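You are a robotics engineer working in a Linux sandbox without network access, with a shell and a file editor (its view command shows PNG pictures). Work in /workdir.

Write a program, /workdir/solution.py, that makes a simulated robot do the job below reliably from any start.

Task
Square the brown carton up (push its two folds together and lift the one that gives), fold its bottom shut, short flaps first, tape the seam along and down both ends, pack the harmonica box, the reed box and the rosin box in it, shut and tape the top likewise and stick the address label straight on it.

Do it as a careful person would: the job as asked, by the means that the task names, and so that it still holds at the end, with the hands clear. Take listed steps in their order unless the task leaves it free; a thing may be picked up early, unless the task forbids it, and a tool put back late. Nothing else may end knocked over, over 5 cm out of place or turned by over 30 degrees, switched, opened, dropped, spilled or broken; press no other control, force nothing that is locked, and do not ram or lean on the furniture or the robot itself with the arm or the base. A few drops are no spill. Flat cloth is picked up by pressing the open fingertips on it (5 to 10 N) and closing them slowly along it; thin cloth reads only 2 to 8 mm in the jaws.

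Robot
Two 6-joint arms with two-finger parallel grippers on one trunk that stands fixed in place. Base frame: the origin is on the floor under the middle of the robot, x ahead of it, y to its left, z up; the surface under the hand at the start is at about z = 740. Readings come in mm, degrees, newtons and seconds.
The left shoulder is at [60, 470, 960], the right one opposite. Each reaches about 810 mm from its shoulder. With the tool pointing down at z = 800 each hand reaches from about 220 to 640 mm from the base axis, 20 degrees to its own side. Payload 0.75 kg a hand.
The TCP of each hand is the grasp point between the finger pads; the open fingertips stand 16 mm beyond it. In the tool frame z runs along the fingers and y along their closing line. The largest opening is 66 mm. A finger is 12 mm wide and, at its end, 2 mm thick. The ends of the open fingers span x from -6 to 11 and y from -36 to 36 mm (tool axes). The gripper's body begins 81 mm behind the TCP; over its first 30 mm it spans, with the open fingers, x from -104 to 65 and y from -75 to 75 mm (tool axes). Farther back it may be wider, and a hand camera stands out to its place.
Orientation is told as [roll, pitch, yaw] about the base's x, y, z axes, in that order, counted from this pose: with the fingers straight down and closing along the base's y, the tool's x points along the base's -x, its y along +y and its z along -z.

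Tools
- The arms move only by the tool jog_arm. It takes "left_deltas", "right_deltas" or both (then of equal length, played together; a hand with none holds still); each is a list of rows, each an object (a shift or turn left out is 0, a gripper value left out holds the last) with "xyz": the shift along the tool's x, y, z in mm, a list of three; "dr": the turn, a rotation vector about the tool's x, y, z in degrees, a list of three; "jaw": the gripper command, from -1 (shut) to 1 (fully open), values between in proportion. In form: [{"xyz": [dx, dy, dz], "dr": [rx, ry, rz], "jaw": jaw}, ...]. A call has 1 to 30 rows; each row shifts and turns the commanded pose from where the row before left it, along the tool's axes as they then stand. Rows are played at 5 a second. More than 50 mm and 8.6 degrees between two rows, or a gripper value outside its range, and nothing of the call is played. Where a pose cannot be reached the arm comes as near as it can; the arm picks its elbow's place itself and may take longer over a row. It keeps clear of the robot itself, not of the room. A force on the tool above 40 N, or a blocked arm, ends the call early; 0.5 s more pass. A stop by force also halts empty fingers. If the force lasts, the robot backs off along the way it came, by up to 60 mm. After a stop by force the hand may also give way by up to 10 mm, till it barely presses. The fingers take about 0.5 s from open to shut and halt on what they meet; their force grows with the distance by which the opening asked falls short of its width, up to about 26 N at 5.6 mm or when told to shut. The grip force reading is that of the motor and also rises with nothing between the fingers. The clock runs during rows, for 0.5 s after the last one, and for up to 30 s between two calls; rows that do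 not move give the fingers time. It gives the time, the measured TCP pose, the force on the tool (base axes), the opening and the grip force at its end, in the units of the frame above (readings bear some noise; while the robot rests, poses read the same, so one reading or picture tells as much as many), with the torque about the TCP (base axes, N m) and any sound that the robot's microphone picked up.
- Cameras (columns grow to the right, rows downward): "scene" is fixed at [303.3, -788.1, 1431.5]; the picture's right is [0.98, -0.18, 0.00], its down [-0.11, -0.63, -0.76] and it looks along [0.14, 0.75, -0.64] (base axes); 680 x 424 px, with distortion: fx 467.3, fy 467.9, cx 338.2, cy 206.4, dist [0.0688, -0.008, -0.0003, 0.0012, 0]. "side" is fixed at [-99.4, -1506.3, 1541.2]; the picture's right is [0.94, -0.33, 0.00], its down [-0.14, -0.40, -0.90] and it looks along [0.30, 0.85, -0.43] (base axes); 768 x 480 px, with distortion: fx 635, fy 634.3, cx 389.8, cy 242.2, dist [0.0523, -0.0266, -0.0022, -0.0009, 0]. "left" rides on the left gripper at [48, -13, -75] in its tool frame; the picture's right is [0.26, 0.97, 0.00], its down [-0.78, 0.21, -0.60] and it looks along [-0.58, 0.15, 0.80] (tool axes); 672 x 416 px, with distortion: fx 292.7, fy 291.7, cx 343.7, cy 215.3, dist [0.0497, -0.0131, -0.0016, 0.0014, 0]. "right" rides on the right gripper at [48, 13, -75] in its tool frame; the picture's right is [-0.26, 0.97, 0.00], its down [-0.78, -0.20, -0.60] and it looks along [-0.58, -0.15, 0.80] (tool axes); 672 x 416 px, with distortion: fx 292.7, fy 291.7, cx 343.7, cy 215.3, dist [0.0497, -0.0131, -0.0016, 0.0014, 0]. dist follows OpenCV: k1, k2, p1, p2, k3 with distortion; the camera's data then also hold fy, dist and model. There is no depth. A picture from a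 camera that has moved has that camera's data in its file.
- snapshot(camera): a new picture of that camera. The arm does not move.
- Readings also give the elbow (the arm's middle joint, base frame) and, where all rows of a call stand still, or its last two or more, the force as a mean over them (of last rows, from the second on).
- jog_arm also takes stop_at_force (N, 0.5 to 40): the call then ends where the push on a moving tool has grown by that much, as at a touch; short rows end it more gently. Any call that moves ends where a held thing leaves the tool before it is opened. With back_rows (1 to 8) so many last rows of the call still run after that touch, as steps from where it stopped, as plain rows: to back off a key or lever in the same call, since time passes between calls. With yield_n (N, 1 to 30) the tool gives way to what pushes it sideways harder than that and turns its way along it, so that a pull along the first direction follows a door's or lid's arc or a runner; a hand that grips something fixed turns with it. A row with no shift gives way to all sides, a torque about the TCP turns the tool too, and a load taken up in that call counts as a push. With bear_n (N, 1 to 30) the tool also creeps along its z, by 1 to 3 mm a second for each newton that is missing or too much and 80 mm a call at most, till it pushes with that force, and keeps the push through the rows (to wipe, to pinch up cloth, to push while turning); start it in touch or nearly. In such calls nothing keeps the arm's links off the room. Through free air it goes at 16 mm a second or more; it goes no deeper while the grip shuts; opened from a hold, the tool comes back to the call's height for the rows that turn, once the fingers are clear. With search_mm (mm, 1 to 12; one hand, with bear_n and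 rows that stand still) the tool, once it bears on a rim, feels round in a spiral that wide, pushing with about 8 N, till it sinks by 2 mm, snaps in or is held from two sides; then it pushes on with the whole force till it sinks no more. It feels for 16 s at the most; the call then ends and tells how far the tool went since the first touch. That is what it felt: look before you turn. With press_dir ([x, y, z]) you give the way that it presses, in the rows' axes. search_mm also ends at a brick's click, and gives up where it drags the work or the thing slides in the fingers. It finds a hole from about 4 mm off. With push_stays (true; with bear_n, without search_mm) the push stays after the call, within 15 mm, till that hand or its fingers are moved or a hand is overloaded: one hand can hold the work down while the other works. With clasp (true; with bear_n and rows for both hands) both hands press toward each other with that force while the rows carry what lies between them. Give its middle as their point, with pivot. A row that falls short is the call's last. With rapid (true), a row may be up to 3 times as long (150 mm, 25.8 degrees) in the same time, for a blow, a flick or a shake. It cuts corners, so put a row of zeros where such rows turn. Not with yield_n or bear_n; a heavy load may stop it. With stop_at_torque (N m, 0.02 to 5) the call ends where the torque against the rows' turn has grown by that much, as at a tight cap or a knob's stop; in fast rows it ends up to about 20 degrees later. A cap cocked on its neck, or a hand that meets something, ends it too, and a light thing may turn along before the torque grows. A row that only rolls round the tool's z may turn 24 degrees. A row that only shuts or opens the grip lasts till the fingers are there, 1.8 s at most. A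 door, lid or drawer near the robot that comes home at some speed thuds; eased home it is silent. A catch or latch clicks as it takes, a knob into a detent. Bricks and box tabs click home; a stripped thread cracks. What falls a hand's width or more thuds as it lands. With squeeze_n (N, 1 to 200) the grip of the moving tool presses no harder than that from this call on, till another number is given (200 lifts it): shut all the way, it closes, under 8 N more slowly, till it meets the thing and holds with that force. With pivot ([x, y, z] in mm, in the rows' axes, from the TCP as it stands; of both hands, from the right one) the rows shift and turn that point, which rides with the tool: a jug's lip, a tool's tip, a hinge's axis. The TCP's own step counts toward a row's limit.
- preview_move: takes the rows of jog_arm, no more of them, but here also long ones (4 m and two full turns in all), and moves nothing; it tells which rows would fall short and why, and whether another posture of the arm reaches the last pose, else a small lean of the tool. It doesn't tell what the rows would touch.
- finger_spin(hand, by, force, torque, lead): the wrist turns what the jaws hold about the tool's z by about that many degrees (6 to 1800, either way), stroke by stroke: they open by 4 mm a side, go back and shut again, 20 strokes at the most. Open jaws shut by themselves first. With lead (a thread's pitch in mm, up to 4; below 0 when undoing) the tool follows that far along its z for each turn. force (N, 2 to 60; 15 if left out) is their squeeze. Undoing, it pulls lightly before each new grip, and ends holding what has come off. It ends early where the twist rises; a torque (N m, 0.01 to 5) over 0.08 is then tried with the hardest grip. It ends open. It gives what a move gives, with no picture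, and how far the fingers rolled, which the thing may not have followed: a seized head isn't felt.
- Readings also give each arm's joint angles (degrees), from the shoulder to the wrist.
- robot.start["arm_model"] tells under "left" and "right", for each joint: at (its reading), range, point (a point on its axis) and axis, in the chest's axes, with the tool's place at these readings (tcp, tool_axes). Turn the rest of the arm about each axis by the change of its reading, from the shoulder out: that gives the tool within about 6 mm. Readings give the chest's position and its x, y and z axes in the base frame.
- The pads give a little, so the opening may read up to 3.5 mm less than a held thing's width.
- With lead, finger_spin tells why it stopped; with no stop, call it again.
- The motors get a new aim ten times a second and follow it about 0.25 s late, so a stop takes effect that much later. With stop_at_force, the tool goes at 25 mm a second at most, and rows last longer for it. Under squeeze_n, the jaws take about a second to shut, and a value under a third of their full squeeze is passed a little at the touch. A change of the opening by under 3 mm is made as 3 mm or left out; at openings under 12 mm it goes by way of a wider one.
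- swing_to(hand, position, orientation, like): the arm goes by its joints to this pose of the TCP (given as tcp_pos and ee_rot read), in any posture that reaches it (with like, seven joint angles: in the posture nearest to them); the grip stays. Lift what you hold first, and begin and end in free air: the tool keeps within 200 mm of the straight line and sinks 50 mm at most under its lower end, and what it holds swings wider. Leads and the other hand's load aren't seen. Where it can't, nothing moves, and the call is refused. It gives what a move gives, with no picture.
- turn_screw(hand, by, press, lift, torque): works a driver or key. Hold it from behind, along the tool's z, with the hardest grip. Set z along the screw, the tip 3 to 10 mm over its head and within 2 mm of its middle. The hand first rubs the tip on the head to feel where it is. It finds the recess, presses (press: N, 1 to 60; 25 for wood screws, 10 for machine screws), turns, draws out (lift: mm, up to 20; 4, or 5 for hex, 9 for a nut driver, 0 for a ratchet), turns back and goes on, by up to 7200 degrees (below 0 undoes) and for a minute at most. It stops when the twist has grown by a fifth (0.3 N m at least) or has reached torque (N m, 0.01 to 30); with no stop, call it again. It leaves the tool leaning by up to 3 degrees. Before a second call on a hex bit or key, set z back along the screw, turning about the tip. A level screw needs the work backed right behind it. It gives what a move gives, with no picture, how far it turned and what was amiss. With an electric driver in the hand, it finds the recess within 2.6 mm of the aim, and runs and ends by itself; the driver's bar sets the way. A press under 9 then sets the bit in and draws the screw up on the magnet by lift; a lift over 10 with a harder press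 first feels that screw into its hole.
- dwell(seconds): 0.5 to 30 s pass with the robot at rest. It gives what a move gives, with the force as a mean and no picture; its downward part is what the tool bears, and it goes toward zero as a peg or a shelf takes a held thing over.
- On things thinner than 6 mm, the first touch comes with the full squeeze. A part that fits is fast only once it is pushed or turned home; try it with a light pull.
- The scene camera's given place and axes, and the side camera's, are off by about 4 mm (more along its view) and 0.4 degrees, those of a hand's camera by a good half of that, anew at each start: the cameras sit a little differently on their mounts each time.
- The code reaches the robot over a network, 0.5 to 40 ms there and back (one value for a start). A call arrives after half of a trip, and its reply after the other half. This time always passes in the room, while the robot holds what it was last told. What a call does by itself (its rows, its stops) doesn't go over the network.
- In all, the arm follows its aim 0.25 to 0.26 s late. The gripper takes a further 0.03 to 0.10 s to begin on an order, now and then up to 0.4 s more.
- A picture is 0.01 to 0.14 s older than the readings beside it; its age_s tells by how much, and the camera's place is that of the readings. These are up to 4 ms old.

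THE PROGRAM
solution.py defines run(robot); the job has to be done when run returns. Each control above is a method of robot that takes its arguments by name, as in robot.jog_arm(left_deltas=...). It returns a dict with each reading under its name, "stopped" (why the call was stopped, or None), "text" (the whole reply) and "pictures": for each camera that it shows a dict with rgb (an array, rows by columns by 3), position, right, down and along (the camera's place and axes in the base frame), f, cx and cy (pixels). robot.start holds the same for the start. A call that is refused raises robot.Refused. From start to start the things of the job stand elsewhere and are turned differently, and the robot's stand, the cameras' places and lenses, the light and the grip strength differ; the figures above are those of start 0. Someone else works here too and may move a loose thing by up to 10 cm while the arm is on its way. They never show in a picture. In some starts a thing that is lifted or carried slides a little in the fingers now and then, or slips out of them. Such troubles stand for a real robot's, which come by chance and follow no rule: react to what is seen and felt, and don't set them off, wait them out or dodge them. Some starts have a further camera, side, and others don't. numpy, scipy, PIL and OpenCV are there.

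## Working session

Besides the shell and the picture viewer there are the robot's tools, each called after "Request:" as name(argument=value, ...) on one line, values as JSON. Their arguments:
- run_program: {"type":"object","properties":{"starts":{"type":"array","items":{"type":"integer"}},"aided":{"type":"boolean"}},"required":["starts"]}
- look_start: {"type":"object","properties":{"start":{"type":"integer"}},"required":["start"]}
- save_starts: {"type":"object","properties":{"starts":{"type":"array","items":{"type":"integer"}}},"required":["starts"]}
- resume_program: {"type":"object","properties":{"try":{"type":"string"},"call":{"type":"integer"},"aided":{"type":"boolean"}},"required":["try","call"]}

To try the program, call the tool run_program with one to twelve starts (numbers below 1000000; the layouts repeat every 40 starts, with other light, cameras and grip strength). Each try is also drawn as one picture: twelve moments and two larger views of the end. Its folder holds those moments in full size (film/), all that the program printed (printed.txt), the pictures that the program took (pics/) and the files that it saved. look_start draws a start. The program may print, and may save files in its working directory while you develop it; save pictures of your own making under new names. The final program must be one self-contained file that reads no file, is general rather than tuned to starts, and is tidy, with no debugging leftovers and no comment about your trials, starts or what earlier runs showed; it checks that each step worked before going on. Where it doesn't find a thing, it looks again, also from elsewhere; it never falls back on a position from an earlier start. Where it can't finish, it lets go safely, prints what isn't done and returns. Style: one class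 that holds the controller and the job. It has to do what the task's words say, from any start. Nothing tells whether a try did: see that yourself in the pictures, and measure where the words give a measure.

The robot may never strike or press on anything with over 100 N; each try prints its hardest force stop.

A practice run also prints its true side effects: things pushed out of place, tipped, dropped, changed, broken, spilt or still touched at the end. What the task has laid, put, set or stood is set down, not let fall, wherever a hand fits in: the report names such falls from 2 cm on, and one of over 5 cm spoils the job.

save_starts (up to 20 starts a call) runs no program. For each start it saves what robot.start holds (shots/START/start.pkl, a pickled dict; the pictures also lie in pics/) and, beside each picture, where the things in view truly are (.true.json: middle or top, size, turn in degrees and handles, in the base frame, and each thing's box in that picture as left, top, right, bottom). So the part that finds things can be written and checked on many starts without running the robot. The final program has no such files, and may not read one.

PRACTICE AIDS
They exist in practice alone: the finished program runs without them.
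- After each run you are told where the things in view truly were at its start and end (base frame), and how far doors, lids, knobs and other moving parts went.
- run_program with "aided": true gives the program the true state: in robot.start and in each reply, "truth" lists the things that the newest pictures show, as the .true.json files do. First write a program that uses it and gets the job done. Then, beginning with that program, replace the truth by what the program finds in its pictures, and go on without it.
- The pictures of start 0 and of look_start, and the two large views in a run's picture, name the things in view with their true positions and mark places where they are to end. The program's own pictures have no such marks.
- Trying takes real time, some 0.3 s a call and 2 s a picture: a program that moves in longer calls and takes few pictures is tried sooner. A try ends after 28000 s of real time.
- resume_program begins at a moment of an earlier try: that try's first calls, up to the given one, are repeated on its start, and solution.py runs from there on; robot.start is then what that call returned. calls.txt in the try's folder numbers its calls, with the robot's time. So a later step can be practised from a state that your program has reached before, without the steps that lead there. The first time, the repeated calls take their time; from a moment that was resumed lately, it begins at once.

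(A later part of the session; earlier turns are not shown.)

```bash
cd /workdir/work/src; cat 35_survey.py 40_plan.py 50_square.py 52_stand.py 55_clasp.py
```

```text
    def register(self, name, found):
        """Keeps a thing that was found, and takes it as an obstacle."""
        self.things[name] = found
        if name in ("gun", "label"):
            self.room[name] = blocks(found.frame, *(GUN_BOXES if name == "gun" else FEEDER_BOXES))
        else:
            corners = np.vstack(found.shape(*found.extras))
            self.room[name] = blocks(found.frame, ((corners.max(axis=0) + corners.min(axis=0)) / 2, np.ptp(corners, axis=0)))

    def find(self, sought, views, within=2000, twins=(0,)):
        """Searches and fits a thing. Of its turns by twins, which look much alike, it keeps the one that fits best."""
        self.search(sought, views, within)
        tries = [thing(sought.shape, sought.colour, (sought.frame[0], sought.frame[1] @ rz(twin)), sought.extras) for twin in twins]
        for each in tries:
            self.fit([each], views)
        return max(tries, key=lambda each: each.agreement)

    def fixed_views(self):
        return [self.snap(camera) for camera in self.skew if camera not in HANDS]

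    def look(self, hand, target, sights):
        """Takes a picture of target with a hand's camera, from the best of sights: azimuth, tilt and distance."""
        place, axes = self.mount[hand]

        def way(azimuth, tilt, reach, roll):
            sight = lean(azimuth, tilt, roll)
            tool = sight @ rz(90) @ rx(-10) @ axes.T
            return [(target - reach * sight[:, 2] - tool @ place, tool)]

        options = [(*sight, roll) for sight in sights for roll in (0, 45, -45, 90, -90)]
        self.ready(hand, way, options)
        return self.snap(hand)

    def looks(self, target, hands, aside=0):
        """Pictures of target from the hands, with open fingers, and from the fixed cameras."""
        if any(self.gap(hand) < 60 for hand in hands):
            self.grip({hand: OPENING for hand in hands})
        views = []
        for hand in hands:
            azimuth = heading(target - SHOULDER[hand]) + aside
            views.append(self.look(hand, target, [(azimuth + by, tilt, 470) for by in (0, -15, 15) for tilt in (35, 48)]))
        return views + self.fixed_views()

    def identify(self, guesses, views):
        """The guess that fits the pictures best, once it is fitted; None if none fits, even after a search."""
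        for within in (0, 150, 2000):
            tries = [thing(each.shape, each.colour, each.frame, each.extras) for each in guesses]
            for each in tries:
                if within:
                    self.search(each, views, within, sorted(range(-88, 90, 4), key=abs))
                self.fit([each], views)
            best = max(tries, key=lambda each: each.agreement)
            if best.agreement > 0.5:
                return best
        return None

    def locate(self, name, *guesses, hands=HANDS):
        """Looks at a thing, if need be from several sides. It is expected as one of guesses, or else as it last was."""
        guesses = guesses or [self.things[name]]
        self.register(name, guesses[0])
        views = []
        for aside in (0, 35, -35):
            views += self.looks(guesses[0].frame[0], hands, aside)
            found = self.identify(guesses, views)
            if found:
                self.register(name, found)
                return found
        raise RuntimeError(f"the {name} isn't found")

    def confirm(self, name, *hands):
        """Checks from where the hands are that a thing has stayed in its place. Raises if it hasn't."""
        known = self.things[name]
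        found = self.identify([known], [self.snap(hand) for hand in hands] + self.fixed_views())
        if found and (np.linalg.norm(found.frame[0] - known.frame[0]) > 12 or abs(turn_between(found.frame[1], known.frame[1])[2]) > 8):
            self.register(name, found)
            raise RuntimeError(f"the {name} has moved")
        return (found or known).frame

    def survey(self):
        """Looks the table over, finds the things, and learns from their outlines how the arms and cameras are off."""
        self.room["unseen"] = block((500, 0, 780), (900, 1500, 80)) + block((820, -250, 880), (400, 700, 300))
        self.travel(RIGHT, REST)
        views = []
        for jitter in (0, 5):
            for hand in HANDS:
                for q in SURVEY[hand]:
                    self.travel(hand, q + jitter * vec(1, -1, -1, 1, 1, 1))
                    views.append(self.snap(hand))
                self.travel(hand, REST)
            views += self.fixed_views()
            if self.find_all(views):
                break
        else:
            raise RuntimeError("not all things were found")
        del self.room["unseen"]
        self.map_table(views)

    def find_all(self, views):
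        self.learn_grey(views)
        flat = thing(flat_shape, "brown", level(0, 0, TABLE, 0))
        self.search(flat, views, turns=range(0, 180, 4))
        flats = [thing(flat_shape, "brown", (flat.frame[0], flat.frame[1] @ rz(about))) for about in (0, 180)]
        for each in flats:
            self.fit([each], views, (25, 18, 12, 8, 5, 4), calibrate=True)
        found = {"carton": max(flats, key=lambda each: each.agreement)}
        self.fit([found["carton"]], views, (12, 8, 5), calibrate=True)
        for name, size in ITEMS.items():
            found[name] = self.find(thing(box_shape(size), ITEM_COLOURS[name], level(0, 0, TABLE + size[2] / 2, 0)), views, twins=(0, 90))
        found["gun"] = self.find(thing(gun_shape, "blue", level(0, 0, TABLE + 29, 0)), views)
        found["label"] = label = self.find(thing(label_shape, "white", level(0, 0, TABLE + 75, 0)), views)
        label.frame = level(*label.frame[0], wrap(yaw_of(label.frame), 180))
        self.fit(list(found.values()), views, (5, 4, 3), calibrate=True)
        for name, each in found.items():
            self.register(name, each)
        return min(each.agreement for each in found.values()) > 0.45

    def map_table(self, views):
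        """Finds the bare table and its near edge, and takes whatever else stands at its far side as an obstacle."""
        colours = np.array([self.from_above(view, view.balanced, TABLE) for view in views])
        sight = np.array([self.from_above(view, view.hidden, TABLE, 1) == 0 for view in views])
        shade = colours.mean(axis=3)
        grey = sight & (np.ptp(colours, axis=3) < 0.07 * shade) & (np.abs(shade - 1) < 0.35)
        self.bare = cv2.medianBlur((grey.sum(axis=0) > 0.3 * sight.sum(axis=0)).astype(np.uint8), 5)
        self.edge = GRID[np.argmax(self.bare[:, 25:-25].mean(axis=1) > 0.3), 0, 0] - CELL / 2
        known = [box for name in self.things for box in self.room[name]]
        other = [(x, y) for x, y in GRID[1::3, 1::3][cv2.dilate(self.bare, np.ones((5, 5)))[1::3, 1::3] == 0]
                 if x > self.edge + 400 and room_between(vec((x, y, TABLE, 0)), known) > 45]
        self.room["clutter"] = [box for middle in range(-700, 400, 60)
                                for box in block((190 + min([x for x, y in other if abs(y - middle) <= 30] + [900]), middle, 880), (400, 60, 280))]

    # ---- Making room

    def spot(self, wish, reaches):
        """The carton's place near wish that is on the table, clear of the feeder and within reaches of the two shoulders."""
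        rim = rim_of(LENGTH, BREADTH, (20, 75))
        overhang = np.interp(abs(wrap(yaw_of(wish) + 90)), (5, 35), (6, 35))

        def merit(by):
            balls = carried(shifted(wish, by), rim)
            rooms = (balls[:, 0].min() - max(self.edge - overhang, 205),
                     room_between(balls, self.room["label"] + self.room["clutter"]) - 20,
                     *[reach - np.linalg.norm((wish[0] + by - SHOULDER[hand])[:2]) for hand, reach in zip(HANDS, reaches)])
            return -np.sum(np.minimum(rooms, 0) ** 2) - 0.5 * np.linalg.norm(by)

        return shifted(wish, max((vec(x, y, 0) for x in range(-48, 90, 4) for y in range(-40, 60, 4)), key=merit))

    def taping_place(self):
        return self.spot(level(378, -135, TABLE, -50), (684, 500))

    def packing_place(self):
        return self.spot(level(335, -45, TABLE, -85), (600, 560))

    def squaring_room(self, flat):
        """How well the flat carton can be squared where flat puts it, with the small boxes out of the way; under 0 it can't."""
        checks = {"ignore": ("carton", "table", *ITEMS), "absent": ITEMS}
        fold = placed(flat, LEFT_FOLD)
        sweep = np.vstack([carried(fold, lattice(np.linspace(-137, 137, 7), np.linspace(-330, 20, 9), (75,), 0)),
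                           carried(flat, rim_of(205, 137, (8,)))])
        room = min(room_between(sweep, self.obstacles(*checks["ignore"])), 28 - abs(wrap(yaw_of(flat) + 90)),
                   carried(flat, lattice((-215, 215), (-30,), (0,)))[:, 0].min() - self.edge)
        tube = placed(level(0, -235, BREADTH, -90), (np.zeros(3), rx(90)))
        for hand, way, options in ((RIGHT, poking, [()]), (LEFT, stopping, [(90,), (-90,)]), (RIGHT, forking, [(90,), (-90,)]),
                                   (LEFT, lambda *hold: [on_tube(tube, *hold)], TUBE_HOLDS)):
            if room >= 0:
                room = min(room, self.best_score(hand, lambda *option: [placed(fold, pose) for pose in way(*option)], options,
                                                 gap=OPENING * (way is forking), **checks))
        return room

    def squaring_place(self):
        """The flat carton's place if it can be squared there, else a near one at which it can, or None."""
        flat = self.things["carton"].frame
        if self.squaring_room(flat) > 1:
            return flat
        places = sorted(itertools.product(range(345, 461, 12), range(-310, -110, 12), (yaw_of(flat), *range(-106, -73, 8))),
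                        key=lambda p: math.hypot(p[0] - 390, p[1] + 250, 2 * (p[2] + 90)) + 90 * (p[2] != yaw_of(flat)))
        frames = (level(x, y, TABLE, yaw) for x, y, yaw in places)
        return next((flat for flat in frames if self.squaring_room(flat) > 7), None)

    def gun_room(self, grasp):
        grasp = placed(self.things["gun"].frame, grasp)
        return self.best_score(RIGHT, lambda: [shifted(grasp, 80 * UP), grasp], ignore=("gun", "carton"), gap=50)

    def move_gun_aside(self):
        """Lays the gun where it can be taken for taping and leaves room to square the carton."""
        gun = self.things["gun"]
        for x, y in sorted(itertools.product(range(0, 121, 30), range(0, -151, -30)), key=lambda by: math.hypot(*by)):
            aside = level(*gun.frame[0] + (x, y, 0), min(yaw_of(gun.frame), 15))
            self.register("gun", thing(gun_shape, "blue", aside))
            fits = (room_between(carried(aside, GUN), self.room["clutter"]) > 10 and self.gun_room(TAPING_GRASP) > 9
                    and self.gun_room(MOVING_GRASP) > 5 and (self.things["carton"].shape is not flat_shape or self.squaring_place()))
            self.register("gun", gun)
            if fits:
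                return self.move_gun(aside)
        raise RuntimeError("there is no other place for the gun")

    def zones(self, flat):
        """The parts of the table that the work needs, if the carton is squared where flat puts it."""
        return (blocks(flat, ((-80, 0, 0), (590, 300, 100))) + blocks(self.things["carton"].frame, ((0, 0, 0), (440, 300, 100)))
                + blocks(self.taping_place(), ((0, 0, 0), (340, 260, 100))) + blocks(self.packing_place(), ((-60, 0, 0), (470, 260, 100))))

    def footprint(self, name, frame, margin=0):
        return carried(frame, rim_of(ITEMS[name][0] / 2, ITEMS[name][1] / 2 + margin, (0,)))

    def park(self, name, zones):
        """Sets a small box down on the table at the left, outside zones."""
        def free(frame):
            box, with_fingers = self.footprint(name, frame), self.footprint(name, frame, 22)
            return (box[:, 0].min() > self.edge + 5 and box[:, 1].max() < self.end - 5 and room_between(box, zones) > 10
                    and room_between(with_fingers, self.obstacles("table", name)) > 16)

        spots = sorted(itertools.product(range(290, 580, 10), range(160, 440, 10)), key=lambda p: math.hypot(p[0] - 330, 3 * (p[1] - 280)))
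        frames = (level(x, y, TABLE + ITEMS[name][2] / 2, 0) for x, y in spots)
        spot = next(filter(free, frames), None)
        if spot is None:
            raise RuntimeError(f"there is no room for the {name}")
        self.carry(name, [[placed(spot, level(0, 0, up, about)) for up in (60, 0)] for about in (0, 180)])

    def slide_flat(self, goal):
        """Slides the flat carton to goal. If it has to be turned, this is done on the way where there is most room."""
        start = self.things["carton"].frame
        rim, obstacles = rim_of(205, 137, (8,)), self.obstacles("carton", "table", "shelf")
        spots = rim_of(180, 112, (10,))[:, :3]

        def merit(via):
            turning = between((via, start[1]), (via, goal[1]), 7)
            frames = between(start, turning[0], 4)[1:] + turning + between(turning[-1], goal, 4)
            balls = np.vstack([carried(frame, rim) for frame in frames])
            reach = max(np.linalg.norm((frame[0] + spots @ frame[1].T - SHOULDER[LEFT])[:, :2], axis=1).min() for frame in turning)
            room = min(room_between(balls, obstacles), balls[:, 0].min() - 170, 2 * (615 - reach), 12)
            return room - 0.03 * (2 * np.linalg.norm(via - start[0]) + np.linalg.norm(via - goal[0]))

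        if apart(start, goal)[1] > 1:
            via = max((start[0] + (x, y, 0) for x in range(-120, 121, 15) for y in range(-90, 151, 15)), key=merit)
            if np.linalg.norm(via - start[0]) > 10:
                self.drag("carton", (via, start[1]), [10 * UP])
            for turned in between((via, start[1]), (via, goal[1]), math.ceil(apart(start, goal)[1] / 32) + 1)[1:]:
                self.drag("carton", turned, spots[::2], HANDS)
        flat = self.things["carton"].frame
        if self.squaring_room(flat) < 5:
            self.drag("carton", (goal[0], flat[1]), [10 * UP])

    def dragging(self, hand, start, goal, spot, tilt, roll):
        """A hand's poses for dragging a thing from start to goal by a spot on it. Two hands take opposite spots."""
        tool = lean(heading(start[0] - SHOULDER[hand]), tilt, roll)
        poses = [tip_at(frame[0] + frame[1] @ (spot * (SIDE[hand], SIDE[hand], 1)), tool) for frame in between(start, goal, 4)]
        return [shifted(poses[0], 45 * UP), *poses, shifted(poses[-1], 45 * UP)]

    def drag(self, name, goal, spots, hands=(RIGHT,)):
        """Slides a thing to goal with the shut fingertips of one hand or both pressed on it, and looks where it has got to."""
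        known = self.things[name]
        self.grip({hand: 0 for hand in hands})
        ways, _ = self.ready(lambda hand, *option: self.dragging(hand, known.frame, goal, *option), {hand: DRAG_HOLDS for hand in hands},
                             [(spot,) for spot in spots], ignore=(name,))
        self.confirm(name)
        self.follow(part(ways, 1, 2), step=8)
        pressed = {hand: [pressing(hand, pose, -5 * UP) for pose in ways[hand][1:-1]] for hand in hands}
        self.follow(pressed, step=7, hold=1)
        self.settle({hand: (vec(*ways[hand][-2][0][:2], self.goal(hand)[0][2]), None) for hand in hands}, 3, (1, 1, 0))
        self.show("dragged")
        self.follow(part(ways, -2), step=10)
        self.locate(name, thing(known.shape, known.colour, goal, known.extras), known, hands=HANDS if name == "carton" else hands)

    # ---- Squaring the carton

    def square_up(self, over=138):
        """Pushes the carton's two folds together, lifts the one that gives, and bends the creases so that they stay square."""
        carton = self.things["carton"]
        lying = carton.shape is flat_shape
        fold = placed(carton.frame, LEFT_FOLD if lying else level(-120, 0, -BREADTH, 90))
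        angle = 0 if lying else carton.extras[0]

        def follow(step=8, **ways):
            self.follow({hand: [placed(fold, pose) for pose in poses] for hand, poses in ways.items()}, step=step)

        def ready(hand, way, options=((),)):
            return self.ready_one(hand, lambda *option: [placed(fold, pose) for pose in way(*option)], options, ignore=("carton",))[1]

        self.grip({LEFT: 0, RIGHT: 0})
        roll, = ready(LEFT, stopping, [(90,), (-90,)])
        if angle < 9:
            ready(RIGHT, poking)
            self.confirm("carton")
            follow(6, left=[stop(roll, 0, 0, 12)], right=[poke(0, 0, 10, -4)])
            self.confirm("carton")
            self.hope_for(tube_shape, placed(fold, level(0, -120, BREADTH, -90)), (15,))
            self.touch_table(LEFT, 4)
            self.touch_table(RIGHT, 4.5)
            follow(6, left=[stop(roll, 0)], right=[poke(0, 0)])
            self.show("in")
            angles = [0, 4, 8, 16, 25, 35, 45, 55, 65, 55, 45, 35, 25]
            pushes = np.interp(angles, (8, 25), (1.2, 0.3))
            follow(left=[stop(roll, push) for push in pushes[:9]], right=[poke(*step) for step in zip(angles, pushes)][:9])
            self.show("65")
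            follow(left=[stop(roll, push) for push in pushes[9:]], right=[poke(*step) for step in zip(angles, pushes)][9:])
            follow(right=[poke(25, 0, 20, 8), poke(25, 0, 30, 60)])
            self.show("poked")
            angle = 14
        else:
            follow(6, left=[stop(roll, 0, 0, 12), stop(roll)])
        self.grip({RIGHT: OPENING})
        twist, = ready(RIGHT, lambda roll: forking(roll, angle), [(90,), (-90,)])
        follow(20, right=[fork(twist, angle, 0, 0, 25, 8)])
        follow(right=[fork(twist, angle, 0, 0, 0, 3), *[fork(twist, a) for a in np.linspace(angle, 70, 10)[1:]]])
        self.show("70")
        follow(left=[stop(roll, 0, SHIFT, 0, 4)], right=[fork(twist, 70, SHIFT)])
        follow(right=[fork(twist, a, SHIFT) for a in (76, 82, 87)])
        for _ in range(3):
            moved = (self.miss(LEFT) @ fold[1])[1] + 2
            lead = moved - (self.miss(RIGHT) @ fold[1])[1]
            follow(right=[fork(twist, 87, SHIFT - lead)])
        self.show("87")
        follow(10, left=[stop(roll, 0, SHIFT, 30, 20), stop(roll, 0, SHIFT, 90, 70)],
               right=[fork(twist, 92, SHIFT - lead), fork(twist, 100, SHIFT - (lead + moved) / 2)])
        self.travel(LEFT, REST)
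        angles = np.linspace(104, over, 10)
        slides = [SHIFT - moved + max(0, 170 * (cos(110) - cos(a))) for a in angles]
        self.hoped = [thing(tube_shape, "brown", placed(fold, level(0, -120 - slides[-1], BREADTH, -90)), (a,)) for a in (90, 60, 15)]
        follow(6, right=[fork(twist, *step) for step in zip(angles, slides)])
        self.show("over")
        for _ in range(2):
            self.call("dwell", seconds=30)
        self.show("dwelt")
        follow(right=[*[fork(twist, a, slides[-1]) for a in np.linspace(over, 88, 10)], fork(twist, 88, slides[-1], 0, 20, 45)])
        self.show("free")
        self.review()

    def touch_table(self, hand, depth):
        """With the fingertips aimed depth into the table: takes the height at which they rest as the table's."""
        self.note("touch", hand, self.miss(hand)[2] - depth)
        self.shift[hand] = self.shift[hand] - np.clip(self.miss(hand)[2] - depth, -2, 2) * UP

    def stand_up(self):
        """Takes the lying tube by its upper near flap and stands it at the taping place, that end up."""
        tube, place = self.things["carton"], self.taping_place()
        swing = turn_between(tube.frame[1], place[1])[2]

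        def tipped(pitch, lift):
            """The tube pitched up over its far lower edge, which is drawn to its place on the way."""
            late = max(pitch, 60)
            frame = tube.frame[1] @ rz((late - 60) / 30 * swing)
            first = tube.frame[0] + tube.frame[1] @ vec(85 * cos(tube.extras[0]), -TALL, 0)
            last = place[0] + frame @ (vec(0, -BREADTH, 0) + rx(90 - late) @ vec(0, 2 * BREADTH, 2 * TALL))
            axes = frame @ rx(90 - pitch)
            centre = first + min(pitch / 50, 1) * (last - first) - axes @ vec(0, BREADTH, TALL)
            return vec(*centre[:2], TABLE + BREADTH * cos(pitch) + TALL * sin(pitch) + lift), axes

        track = [tipped(*step) for step in zip((0, 10, 20, 30, 40, 50, 60, 68, 76, 84, 90), (0, 2, 3, 4, 6, 8, 8, 5, 4, 3, 0))]

        def way(*hold):
            return [on_tube(track[0], *hold, 50), *[on_tube(box, *hold) for box in track], on_tube(track[-1], *hold, 50)]

        self.grip({LEFT: 48})
        poses, _ = self.ready_one(LEFT, way, TUBE_HOLDS, ignore=("carton",))
        self.confirm("carton", LEFT)
        self.go(LEFT, poses[1], step=10)
        self.grip({LEFT: 0})
        self.check_grip(LEFT, "flap", 3)
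        self.hope_for(upturned_shape, shifted(place, (TALL + WALL) * UP), (0,) * 4)
        self.show("pinched")
        self.go(LEFT, *poses[2:-1], step=10, angle=3)
        self.grip({LEFT: 40})
        self.go(LEFT, poses[-1], step=10)
        self.show("free")
        self.review()

    # ---- Moving the whole carton

    def tow(self, place):
        """Slides the open carton to place, holding it by the left edge of a long flap."""
        carton = self.things["carton"]
        track = between(carton.frame, level(*place[0][:2], carton.frame[0][2], yaw_of(place)), 4)

        def way(side, *hold):
            steps = [(track[0], 45), *[(top, 0) for top in track], (track[-1], 45)]
            return [on_flap(top, side, carton.extras[1 + side], *hold, back) for top, back in steps]

        self.grip({LEFT: 36})
        poses, _ = self.ready_one(LEFT, way, itertools.product((-1, 1), (85, 75, 62), (0, 180)), ignore=("carton",))
        self.confirm("carton")
        self.go(LEFT, poses[1], step=8)
        self.grip({LEFT: 0})
        self.check_grip(LEFT, "flap", 3)
        self.hope_for(frame=track[-1])
        self.go(LEFT, *poses[2:-1], step=8, angle=3, hold=1)
        self.settle({LEFT: poses[-2]}, axes=(1, 1, 0))
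        self.show("towed")
        self.go(LEFT, poses[-2], hold=1)
        self.grip({LEFT: 36})
        self.go(LEFT, poses[-1], step=10)
        self.review()

    def turn_over(self):
        """Lifts the taped carton between the finger pads, rolls it over and sets it down at the packing place."""
        place = self.packing_place()
        if any(apart(self.things["carton"].frame, place) > (90, 8)):
            goal = level(*place[0][:2] + (15, -45), self.things["carton"].frame[0][2], yaw_of(place))
            self.drag("carton", goal, [vec(95, y, 1) for y in (45, -45)], HANDS)
        top = self.things["carton"].frame
        first, last = top[0] - 72 * UP, place[0] + 72 * UP
        aloft = vec(*(first + last)[:2] / 2, TABLE + 240)
        steps = [(first + 15 * UP, 0, 25), (first, 0, 4), (first, 0, 0), (first + 90 * UP, 0, 0),
                 *[(aloft, over, 0) for over in np.linspace(0, 180, 9)], *[(last + up * UP, 180, 0) for up in (100, 15, -2)],
                 (last, 180, 6), (last + 15 * UP, 180, 25)]

        def clasp(hand, box, tilt, off):
            inward = vec(-SIDE[hand], 0, 0)
            pose = touching(-(LENGTH + off) * inward, lean(90 + 90 * SIDE[hand], tilt, 180), inward)
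            return pressing(hand, placed(box, pose), (0 if off else 12) * box[1] @ inward)

        def way(hand, sense, skew):
            return [clasp(hand, (middle, top[1] @ rx(sense * over + skew)), 90 - 12 * cos(over), off) for middle, over, off in steps]

        self.grip({hand: OPENING for hand in HANDS})
        ways, _ = self.ready(way, {hand: [(0,), (18,), (-18,)] for hand in HANDS}, [(1,), (-1,)], ignore=("carton",))
        self.confirm("carton")
        self.follow(part(ways, 1, 3), step=6)
        self.hope_for(upright_shape, (place[0] + UPRIGHT * UP, top[1]), (0,) * 4)
        self.show("clasp")
        self.follow(part(ways, 3, -2), step=9, angle=4)
        self.show("carried")
        self.follow(part(ways, -2), step=6)
        self.review()
```

```bash
cd /workdir/work/src; cat 58_pack.py 60_fold.py 70_tape.py
```

```text
    # ---- Moving the small boxes

    def plan_carry(self, name, frame, routes):
        """The best way to take a small box at frame and set it down along one of routes, lists of its poses; or None."""
        _, width, height = ITEMS[name]
        opening = min(OPENING, width + 16)
        for hand in HANDS:
            plans = []
            for tilt, roll in itertools.product((0, 12, -12, 22, -22, 40, -40), (0, 180)):
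                grasp = tip_at((0, 0, 8 - height / 2), lean(0, tilt, roll))
                tool = placed(frame, grasp)
                first, path = self.rate(hand, [shifted(tool, 70 * UP), tool], (name,), opening)
                if first > 0:
                    fingers = self.balls(hand, path[1], opening)[:2 * len(FINGER)]
                    first = min(first, 2 * room_between(fingers, self.obstacles("table", name)) + 12)
                for route in routes if first > 0 else ():
                    second, later = self.rate(hand, [placed(pose, grasp) for pose in route], (name,), width + 10)
                    if second > 0:
                        plans.append(SimpleNamespace(merit=min(first, second) + 0.05 * (first + second), hand=hand, grasp=grasp,
                                                     opening=opening, first=path[0], later=later[0], route=route))
            if plans:
                return max(plans, key=lambda plan: plan.merit)
        return None

    def draw_near(self, name, routes):
        """Drags a small box that no hand can take to a place at which one can."""
        start, (length, width, height) = self.things[name].frame, ITEMS[name]
        spots = [vec(x * (length / 2 - 9), y * (width / 2 - 9), height / 2) for x in (0, 1, -1) for y in (0, 1, -1)]
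        obstacles = self.obstacles("table", name)
        least = min(room_between(self.footprint(name, start), obstacles), 5) - 2
        for by in sorted(itertools.product(range(-160, 161, 20), repeat=2), key=lambda by: math.hypot(*by))[1:]:
            goal = shifted(start, (*by, 0))
            if (goal[0][0] > self.edge + 25 and all(room_between(self.footprint(name, frame), obstacles) > least for frame in between(start, goal, 8))
                    and getattr(self.plan_carry(name, goal, routes), "merit", 0) > 8):
                for spot, hand in itertools.product(spots, HANDS):
                    if self.best_score(hand, lambda *hold: self.dragging(hand, start, goal, spot, *hold), DRAG_HOLDS, ignore=(name,)) > 0:
                        self.clear_for(hand)
                        return self.drag(name, goal, [spot], (hand,))
        raise RuntimeError(f"no hand finds a way to move the {name}")

    def clear_for(self, hand):
        self.travel(LEFT if hand == RIGHT else RIGHT, REST)

    def carry(self, name, routes):
        """Takes a small box and sets it down along the best of routes, lists of its poses. Gives the hand that did it."""
        for _ in range(3):
            plan = self.plan_carry(name, self.things[name].frame, routes)
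            if plan:
                break
            self.draw_near(name, routes)
        else:
            raise RuntimeError(f"the {name} doesn't come within reach")
        hand, box, (length, width, _) = plan.hand, self.things[name], ITEMS[name]
        self.note(name, hand, plan.grasp[1][:, 2], "score %.0f" % plan.merit)
        self.clear_for(hand)
        self.grip({hand: OPENING})
        self.travel(hand, plan.first)
        above = shifted(placed(self.confirm(name, hand), plan.grasp), 28 * UP)
        self.go(hand, above)
        box.frame = self.confirm(name, hand)
        tool = placed(box.frame, plan.grasp)
        self.grip({hand: plan.opening})
        self.settle({hand: shifted(tool, 28 * UP)})
        self.nudge(hand, -28 * UP, step=8)
        self.grip({hand: 0}, squeeze_n=10)
        self.show("gripped")
        self.take(hand, name, width, plan.grasp, vec(*[(x * (length - width), 0, 0, width / 2) for x in (-0.5, 0, 0.5)]))
        self.go(hand, shifted(tool, 70 * UP), step=10)
        self.travel(hand, plan.later)
        self.set_down(hand, plan.route, width + 8)
        return hand

    def check_grip(self, hand, name, width):
        if not max(width - 6, 0.6) < self.gap(hand) < width + 4:
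            raise RuntimeError(f"the {name} isn't in the {hand} hand")

    def take(self, hand, name, width, grasp, balls, weight=0):
        """Checks that a hand holds a thing, which is these balls in its own frame, and from now on counts it as its load."""
        self.check_grip(hand, name, width)
        inside = seen_from(grasp, level(0, 0, 0, 0))
        self.holds[hand], self.grasp[hand], self.load[hand] = name, grasp, carried(inside, balls)
        self.burden[hand] = weight, inside[0]
        del self.room[name]

    def set_down(self, hand, route, opening):
        """Takes what a hand holds along route, a list of its poses, lets go of it and comes back the same way."""
        name, held = self.holds[hand], self.gap(hand)
        poses = [placed(pose, self.grasp[hand]) for pose in route]
        self.settle({hand: poses[0]})
        poses = [shifted(pose, self.goal(hand)[0] - poses[0][0]) for pose in poses]
        self.go(hand, *poses[1:-1], shifted(poses[-1], 10 * UP), step=12)
        self.go(hand, poses[-1], step=4)
        self.check_grip(hand, name, held)
        self.show("down")
        self.unload(hand)
        self.go(hand, poses[-1], hold=1)
        self.grip({hand: opening}, squeeze_n=200)
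        self.register(name, thing(self.things[name].shape, self.things[name].colour, level(*route[-1][0], yaw_of(route[-1]))))
        self.go(hand, *poses[-2::-1], step=12)
        self.grip({hand: OPENING})

    def unload(self, hand):
        self.holds[hand], self.load[hand], self.burden[hand] = None, np.zeros((0, 4)), (0, np.zeros(3))

    def pack(self, name):
        """Sets a box into the carton: the two long ones side by side in its middle, the small one on them."""
        top = self.things["carton"].frame
        side, floor = {"reed box": (1, -95), "harmonica box": (-1, -95), "rosin box": (0, -66)}[name]
        _, width, height = ITEMS[name]
        rest = floor + width / 2 * sin(15 * abs(side)) + height / 2 * cos(15 * side)
        steps = [(0, 135, 0), (0, 20, 0), (0, floor + 55, 0), (28, floor + 47, 15), (28, rest, 15)]
        self.room["carton"] = blocks(top, *[((s * (LENGTH - 2), 0, -8), (4, 2 * BREADTH, 188)) for s in (1, -1)],
                                     *[((0, s * (BREADTH - 2), -8), (2 * LENGTH, 4, 188)) for s in (1, -1)])
        hand = self.carry(name, [[placed(top, (vec(0, y * side, z), rx(roll * side) @ rz(about))) for y, z, roll in steps] for about in (0, 180)])
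        self.register("carton", self.things["carton"])
        view = self.snap(hand)
        inside = project(view, self.eye(view), carried(top, lattice(range(-100, 101, 5), range(-70, 71, 5), (floor + height,)))[:, :3])
        seen = 25 * np.sum(sample(likeness(view, ITEM_COLOURS[name]), inside[None]) > 0.4)
        self.note("inside", name, seen / (ITEMS[name][0] * width))
        self.show("packed")
        del self.room[name]

    # ---- Folding the flaps

    def fold_short(self, over=150):
        """Folds in both short flaps, so far and for so long that they spring back to level."""
        top = self.things["carton"].frame

        def push(hand, tilt, roll, angle, back=0):
            end = SIDE[hand]
            normal = vec(end * cos(angle), 0, sin(angle))
            point = vec(end * 120, 0, -3.5) + 64 * vec(-end * sin(angle), 0, cos(angle)) + (3.5 + back) * normal
            tool = lean(90 + 90 * end, np.interp(angle, (0, 50, 95, 150), (tilt, 42, 42, 8)), roll)
            return placed(top, touching(point, tool, -normal))

        def way(*hold):
            return [shifted(push(*hold, 0, 15), 45 * UP), push(*hold, 0, 12), *[push(*hold, a) for a in np.linspace(0, over, 10)],
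                    push(*hold, 120, 5), push(*hold, 95, 10), backed(push(*hold, 90, 30), 70)]

        self.grip({hand: 0 for hand in HANDS})
        ways, _ = self.ready(way, {hand: list(itertools.product((42, 30), (0, 180))) for hand in HANDS}, ignore=("carton",))
        self.confirm("carton")
        for flaps in ((0, 90, 0, 90), (0, 90, 0, 0), (0, 0, 0, 90)):
            self.hope_for(extras=flaps)
        self.follow(part(ways, 1, -3), step=8)
        for seconds in (4, 8, 16):
            self.settle({hand: ways[hand][-4] for hand in HANDS})
            self.call("dwell", seconds=seconds)
        self.show("dwelt")
        self.follow(part(ways, -3), step=12)
        self.review()

    def fold_long(self, side, angle=80):
        """Takes a long flap by its left edge and turns it in, pressing the carton on the table meanwhile."""
        top, flaps = self.things["carton"].frame, self.things["carton"].extras.copy()
        angles = np.linspace(flaps[1 + side], angle, 9)

        def way(*hold):
            steps = [(angles[0], 55), *[(a, 0) for a in angles], (0.75 * angle, 0), (0.5 * angle, 0), (0.5 * angle, 55)]
            return [on_flap(top, side, a, *hold, back) for a, back in steps]

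        self.grip({LEFT: 36})
        poses, _ = self.ready_one(LEFT, way, itertools.product((85, 75), (0, 180)), ignore=("carton",))
        self.confirm("carton")
        self.go(LEFT, poses[1], step=8)
        self.grip({LEFT: 0})
        self.check_grip(LEFT, "flap", 3)
        flaps[1 + side] = 38
        self.hope_for(extras=flaps)
        self.show("pinched")
        forces = np.interp(angles, (0, 20, 45, 80), (8, 9, 5, 2.5))
        self.go(LEFT, *[pressing(LEFT, pose, -force * UP, (0, 0, 0)) for pose, force in zip(poses[1:], forces)], step=6, hold=3)
        self.show("folded")
        self.go(LEFT, *poses[-3:-1], step=8)
        self.grip({LEFT: 36})
        self.go(LEFT, poses[-1], step=10)
        self.review()

    def hold_shut(self, force=14):
        """Presses the near long flap down with the right hand, then both with the open left fingers astride the seam."""
        top = self.things["carton"].frame

        def helper(tilt, roll, angle, back=0):
            normal = vec(0, -cos(angle), sin(angle))
            point = vec(70, 1.75 - BREADTH, 0) + 58 * vec(0, sin(angle), cos(angle)) + (1.75 + back) * normal
            return placed(top, touching(point, lean(90, tilt, roll), -normal))

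        def press(tilt, roll, height):
            return placed(top, tip_at((-75, np.interp(height, (5, 52), (0, 13)), 2 + height), lean(0, tilt, roll)))

        def way(hand, *hold):
            if hand == LEFT:
                return [press(*hold, 95)] * 6 + [press(*hold, height) for height in (52, 25, 0)]
            return [shifted(helper(*hold, 30, 20), 35 * UP), *[helper(*hold, a) for a in (35, 50, 65, 78, 88, 88, 88, 88)]]

        self.grip({LEFT: OPENING, RIGHT: 0})
        ways, _ = self.ready(way, {LEFT: list(itertools.product((35, 45), (0, 180))),
                                   RIGHT: list(itertools.product((25, 40), (0, 180)))}, ignore=("carton",))
        self.confirm("carton")
        self.hope_for(extras=(90,) * 4)
        self.follow(part(ways, 1, 6), step=8)
        self.settle({RIGHT: ways[RIGHT][5]})
        self.show("near")
        self.go(LEFT, *ways[LEFT][6:], step=8)
        self.go(LEFT, pressing(LEFT, ways[LEFT][-1], -force * UP), step=6)
        self.show("both")
        self.nudge(RIGHT, 60 * UP)
        self.show("held")
        self.room["carton"] = blocks(top, (((0, 0, (TABLE - top[0][2]) / 2 + 2)), (2 * LENGTH, 2 * BREADTH, top[0][2] - TABLE + 4)))

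    # ---- Taping

    def take_gun(self, grasp):
        """Takes the gun, which lies on its side, by its handle."""
        gun = self.things["gun"]
        self.grip({RIGHT: OPENING})
        self.ready_one(RIGHT, lambda: [shifted(placed(gun.frame, grasp), up * UP) for up in (80, 0)], ignore=("gun",), gap=50)
        self.go(RIGHT, shifted(placed(self.confirm("gun", RIGHT), grasp), 35 * UP))
        gun.frame = self.confirm("gun", RIGHT)
        tool = placed(gun.frame, grasp)
        self.grip({RIGHT: 50})
        self.go(RIGHT, tool, step=8)
        self.settle({RIGHT: tool})
        self.grip({RIGHT: 0}, squeeze_n=200)
        self.take(RIGHT, "gun", 23, seen_from(gun.frame, self.pose(RIGHT)), GUN, 4.5)
        self.go(RIGHT, shifted(tool, 30 * UP), shifted(tool, 150 * UP), step=8)
        self.show("lifted", ("scene", "right"))

    def put_back(self, hand, place=None):
        """Lays what a hand holds where it was taken from, or at place."""
        route = [shifted(place or self.things[self.holds[hand]].frame, up * UP) for up in (90, 45, 0)]
        self.ready_one(hand, lambda: [placed(pose, self.grasp[hand]) for pose in route[:2]])
        self.set_down(hand, route, min(self.gap(hand) + 28, OPENING))

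    def move_gun(self, place):
        self.take_gun(MOVING_GRASP)
        self.put_back(RIGHT, place)
        self.confirm("gun", RIGHT)

    def rolling(self, top, x, z, pitch, force=(0, 0)):
        """The right hand's pose with the gun's roller at x along the seam and z over the flaps, pushing with force."""
        axes, grasp = ry(pitch) @ rx(90), self.grasp[RIGHT]
        pose = placed(placed(top, (vec(x, 0, z) - axes @ ROLLER, axes)), grasp)
        return pressing(RIGHT, pose, top[1] @ vec(force[0], 0, force[1]), (ROLLER - grasp[0]) @ grasp[1])

    def steady(self, top, x, y, azimuths):
        """Presses the shut left fingertips on the carton's top, so that it stays in place. Gives the pose above that spot."""
        def way(*hold):
            return [placed(top, tip_at((x, y + math.copysign(height / 2, y), 2 + height), lean(*hold))) for height in (40, 0)]

        self.grip({LEFT: 0})
        (above, on), _ = self.ready_one(LEFT, way, itertools.product(azimuths, (50, 60), (0, 180)), ignore=("carton",))
        self.go(LEFT, on, pressing(LEFT, on, -12 * UP), step=6)
        return above

    def tape(self):
        """Holds the flaps shut with the left hand, and tapes up the right end, along the seam and down the left end."""
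        self.hold_shut()
        self.take_gun(TAPING_GRASP)
        top = self.confirm("carton", like=self.hoped[0])
        end = LENGTH + 11
        first = [(end + 30, -47, 88), (end, -47, 88), (end, -47, 88, (-5, 0)), (end, -5, 88, (-5, 0)), (end, 4, 86, (-2.5, 0)),
                 (end - 7, 15, 84), (LENGTH - 12, 14, 80, (0, -3)), (LENGTH - 25, 14, 80, (0, -6)), (5, 14, 80, (0, -6))]
        second = [(20 - LENGTH, 14, 66, (0, -6)), (-LENGTH - 4, 13, 56, (0, -3)), (-end - 9, 6, 45), (-end - 7, -6, 36),
                  (-end, -10, 32, (5, 0)), (-end, -48, 32, (5, 0))]
        cut = [(-end - 2, -48, 48), (-end - 10, -48, 66), (-end - 60, -40, 70), (-end - 60, 50, 70)]
        first, second, cut = ([self.rolling(top, *step) for step in steps] for steps in (first, second, cut))
        score, path = self.rate(RIGHT, first + second + cut, ("carton",))
        self.note("taping score", score)
        if score < 0:
            raise RuntimeError("the gun doesn't reach along the seam")
        self.travel(RIGHT, path[0])
        self.settle({RIGHT: first[0]})
        self.show("before", ("scene", "side", "right", "left"))
        self.go(RIGHT, *first[1:3], step=5, hold=2)
        self.show("on"); self.roller(top)
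        self.go(RIGHT, *first[3:], step=6)
        self.show("half"); self.roller(top)
        self.go(LEFT, shifted(self.pose(LEFT), 15 * UP), placed(top, tip_at((-130, 30, 60), lean(-10, 45, 0))), step=10)
        above = self.steady(top, -10, 60, (-45, -60, -75))
        self.go(RIGHT, *second, step=6)
        self.show("second"); self.roller(top)
        self.go(RIGHT, *cut, step=10)
        self.go(LEFT, above, step=10)
        self.put_back(RIGHT)
        self.review()
        self.check_tape()

    def check_tape(self):
        """Looks along the seam from both ends. Raises unless the flaps are shut and the tape runs down both ends."""
        carton = self.things["carton"]
        if min(carton.extras) < 75:
            raise RuntimeError("the flaps have sprung open")
        for hand in HANDS:
            end, azimuth = SIDE[hand], yaw_of(carton.frame) + 90 + 90 * SIDE[hand]
            view = self.look(hand, carton.frame[0] + carton.frame[1] @ (end * 70, 0, 0),
                             [(azimuth + by, tilt, 300) for by in (0, -25, 25, -45, 45) for tilt in (40, 55)])
            for name, xs, zs in (("top", np.arange(10, 115, 5), (2,)), ("end", (LENGTH,), np.arange(-32, -7, 4))):
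                on, beside = (carried(carton.frame, lattice(end * vec(*xs), ys, zs))[:, :3] for ys in ((-9, 9), (-50, 50)))
                colours = [sample(view.balanced, project(view, self.eye(view), points)[None])[0] for points in (on, beside)]
                strengths = [1 - colour[:, 2] / (colour[:, 0] + 0.01) for colour in colours]
                self.note("tape", hand, name, np.percentile(strengths[0], (10, 50)) * 100, np.percentile(strengths[1], (50, 90)) * 100)
```

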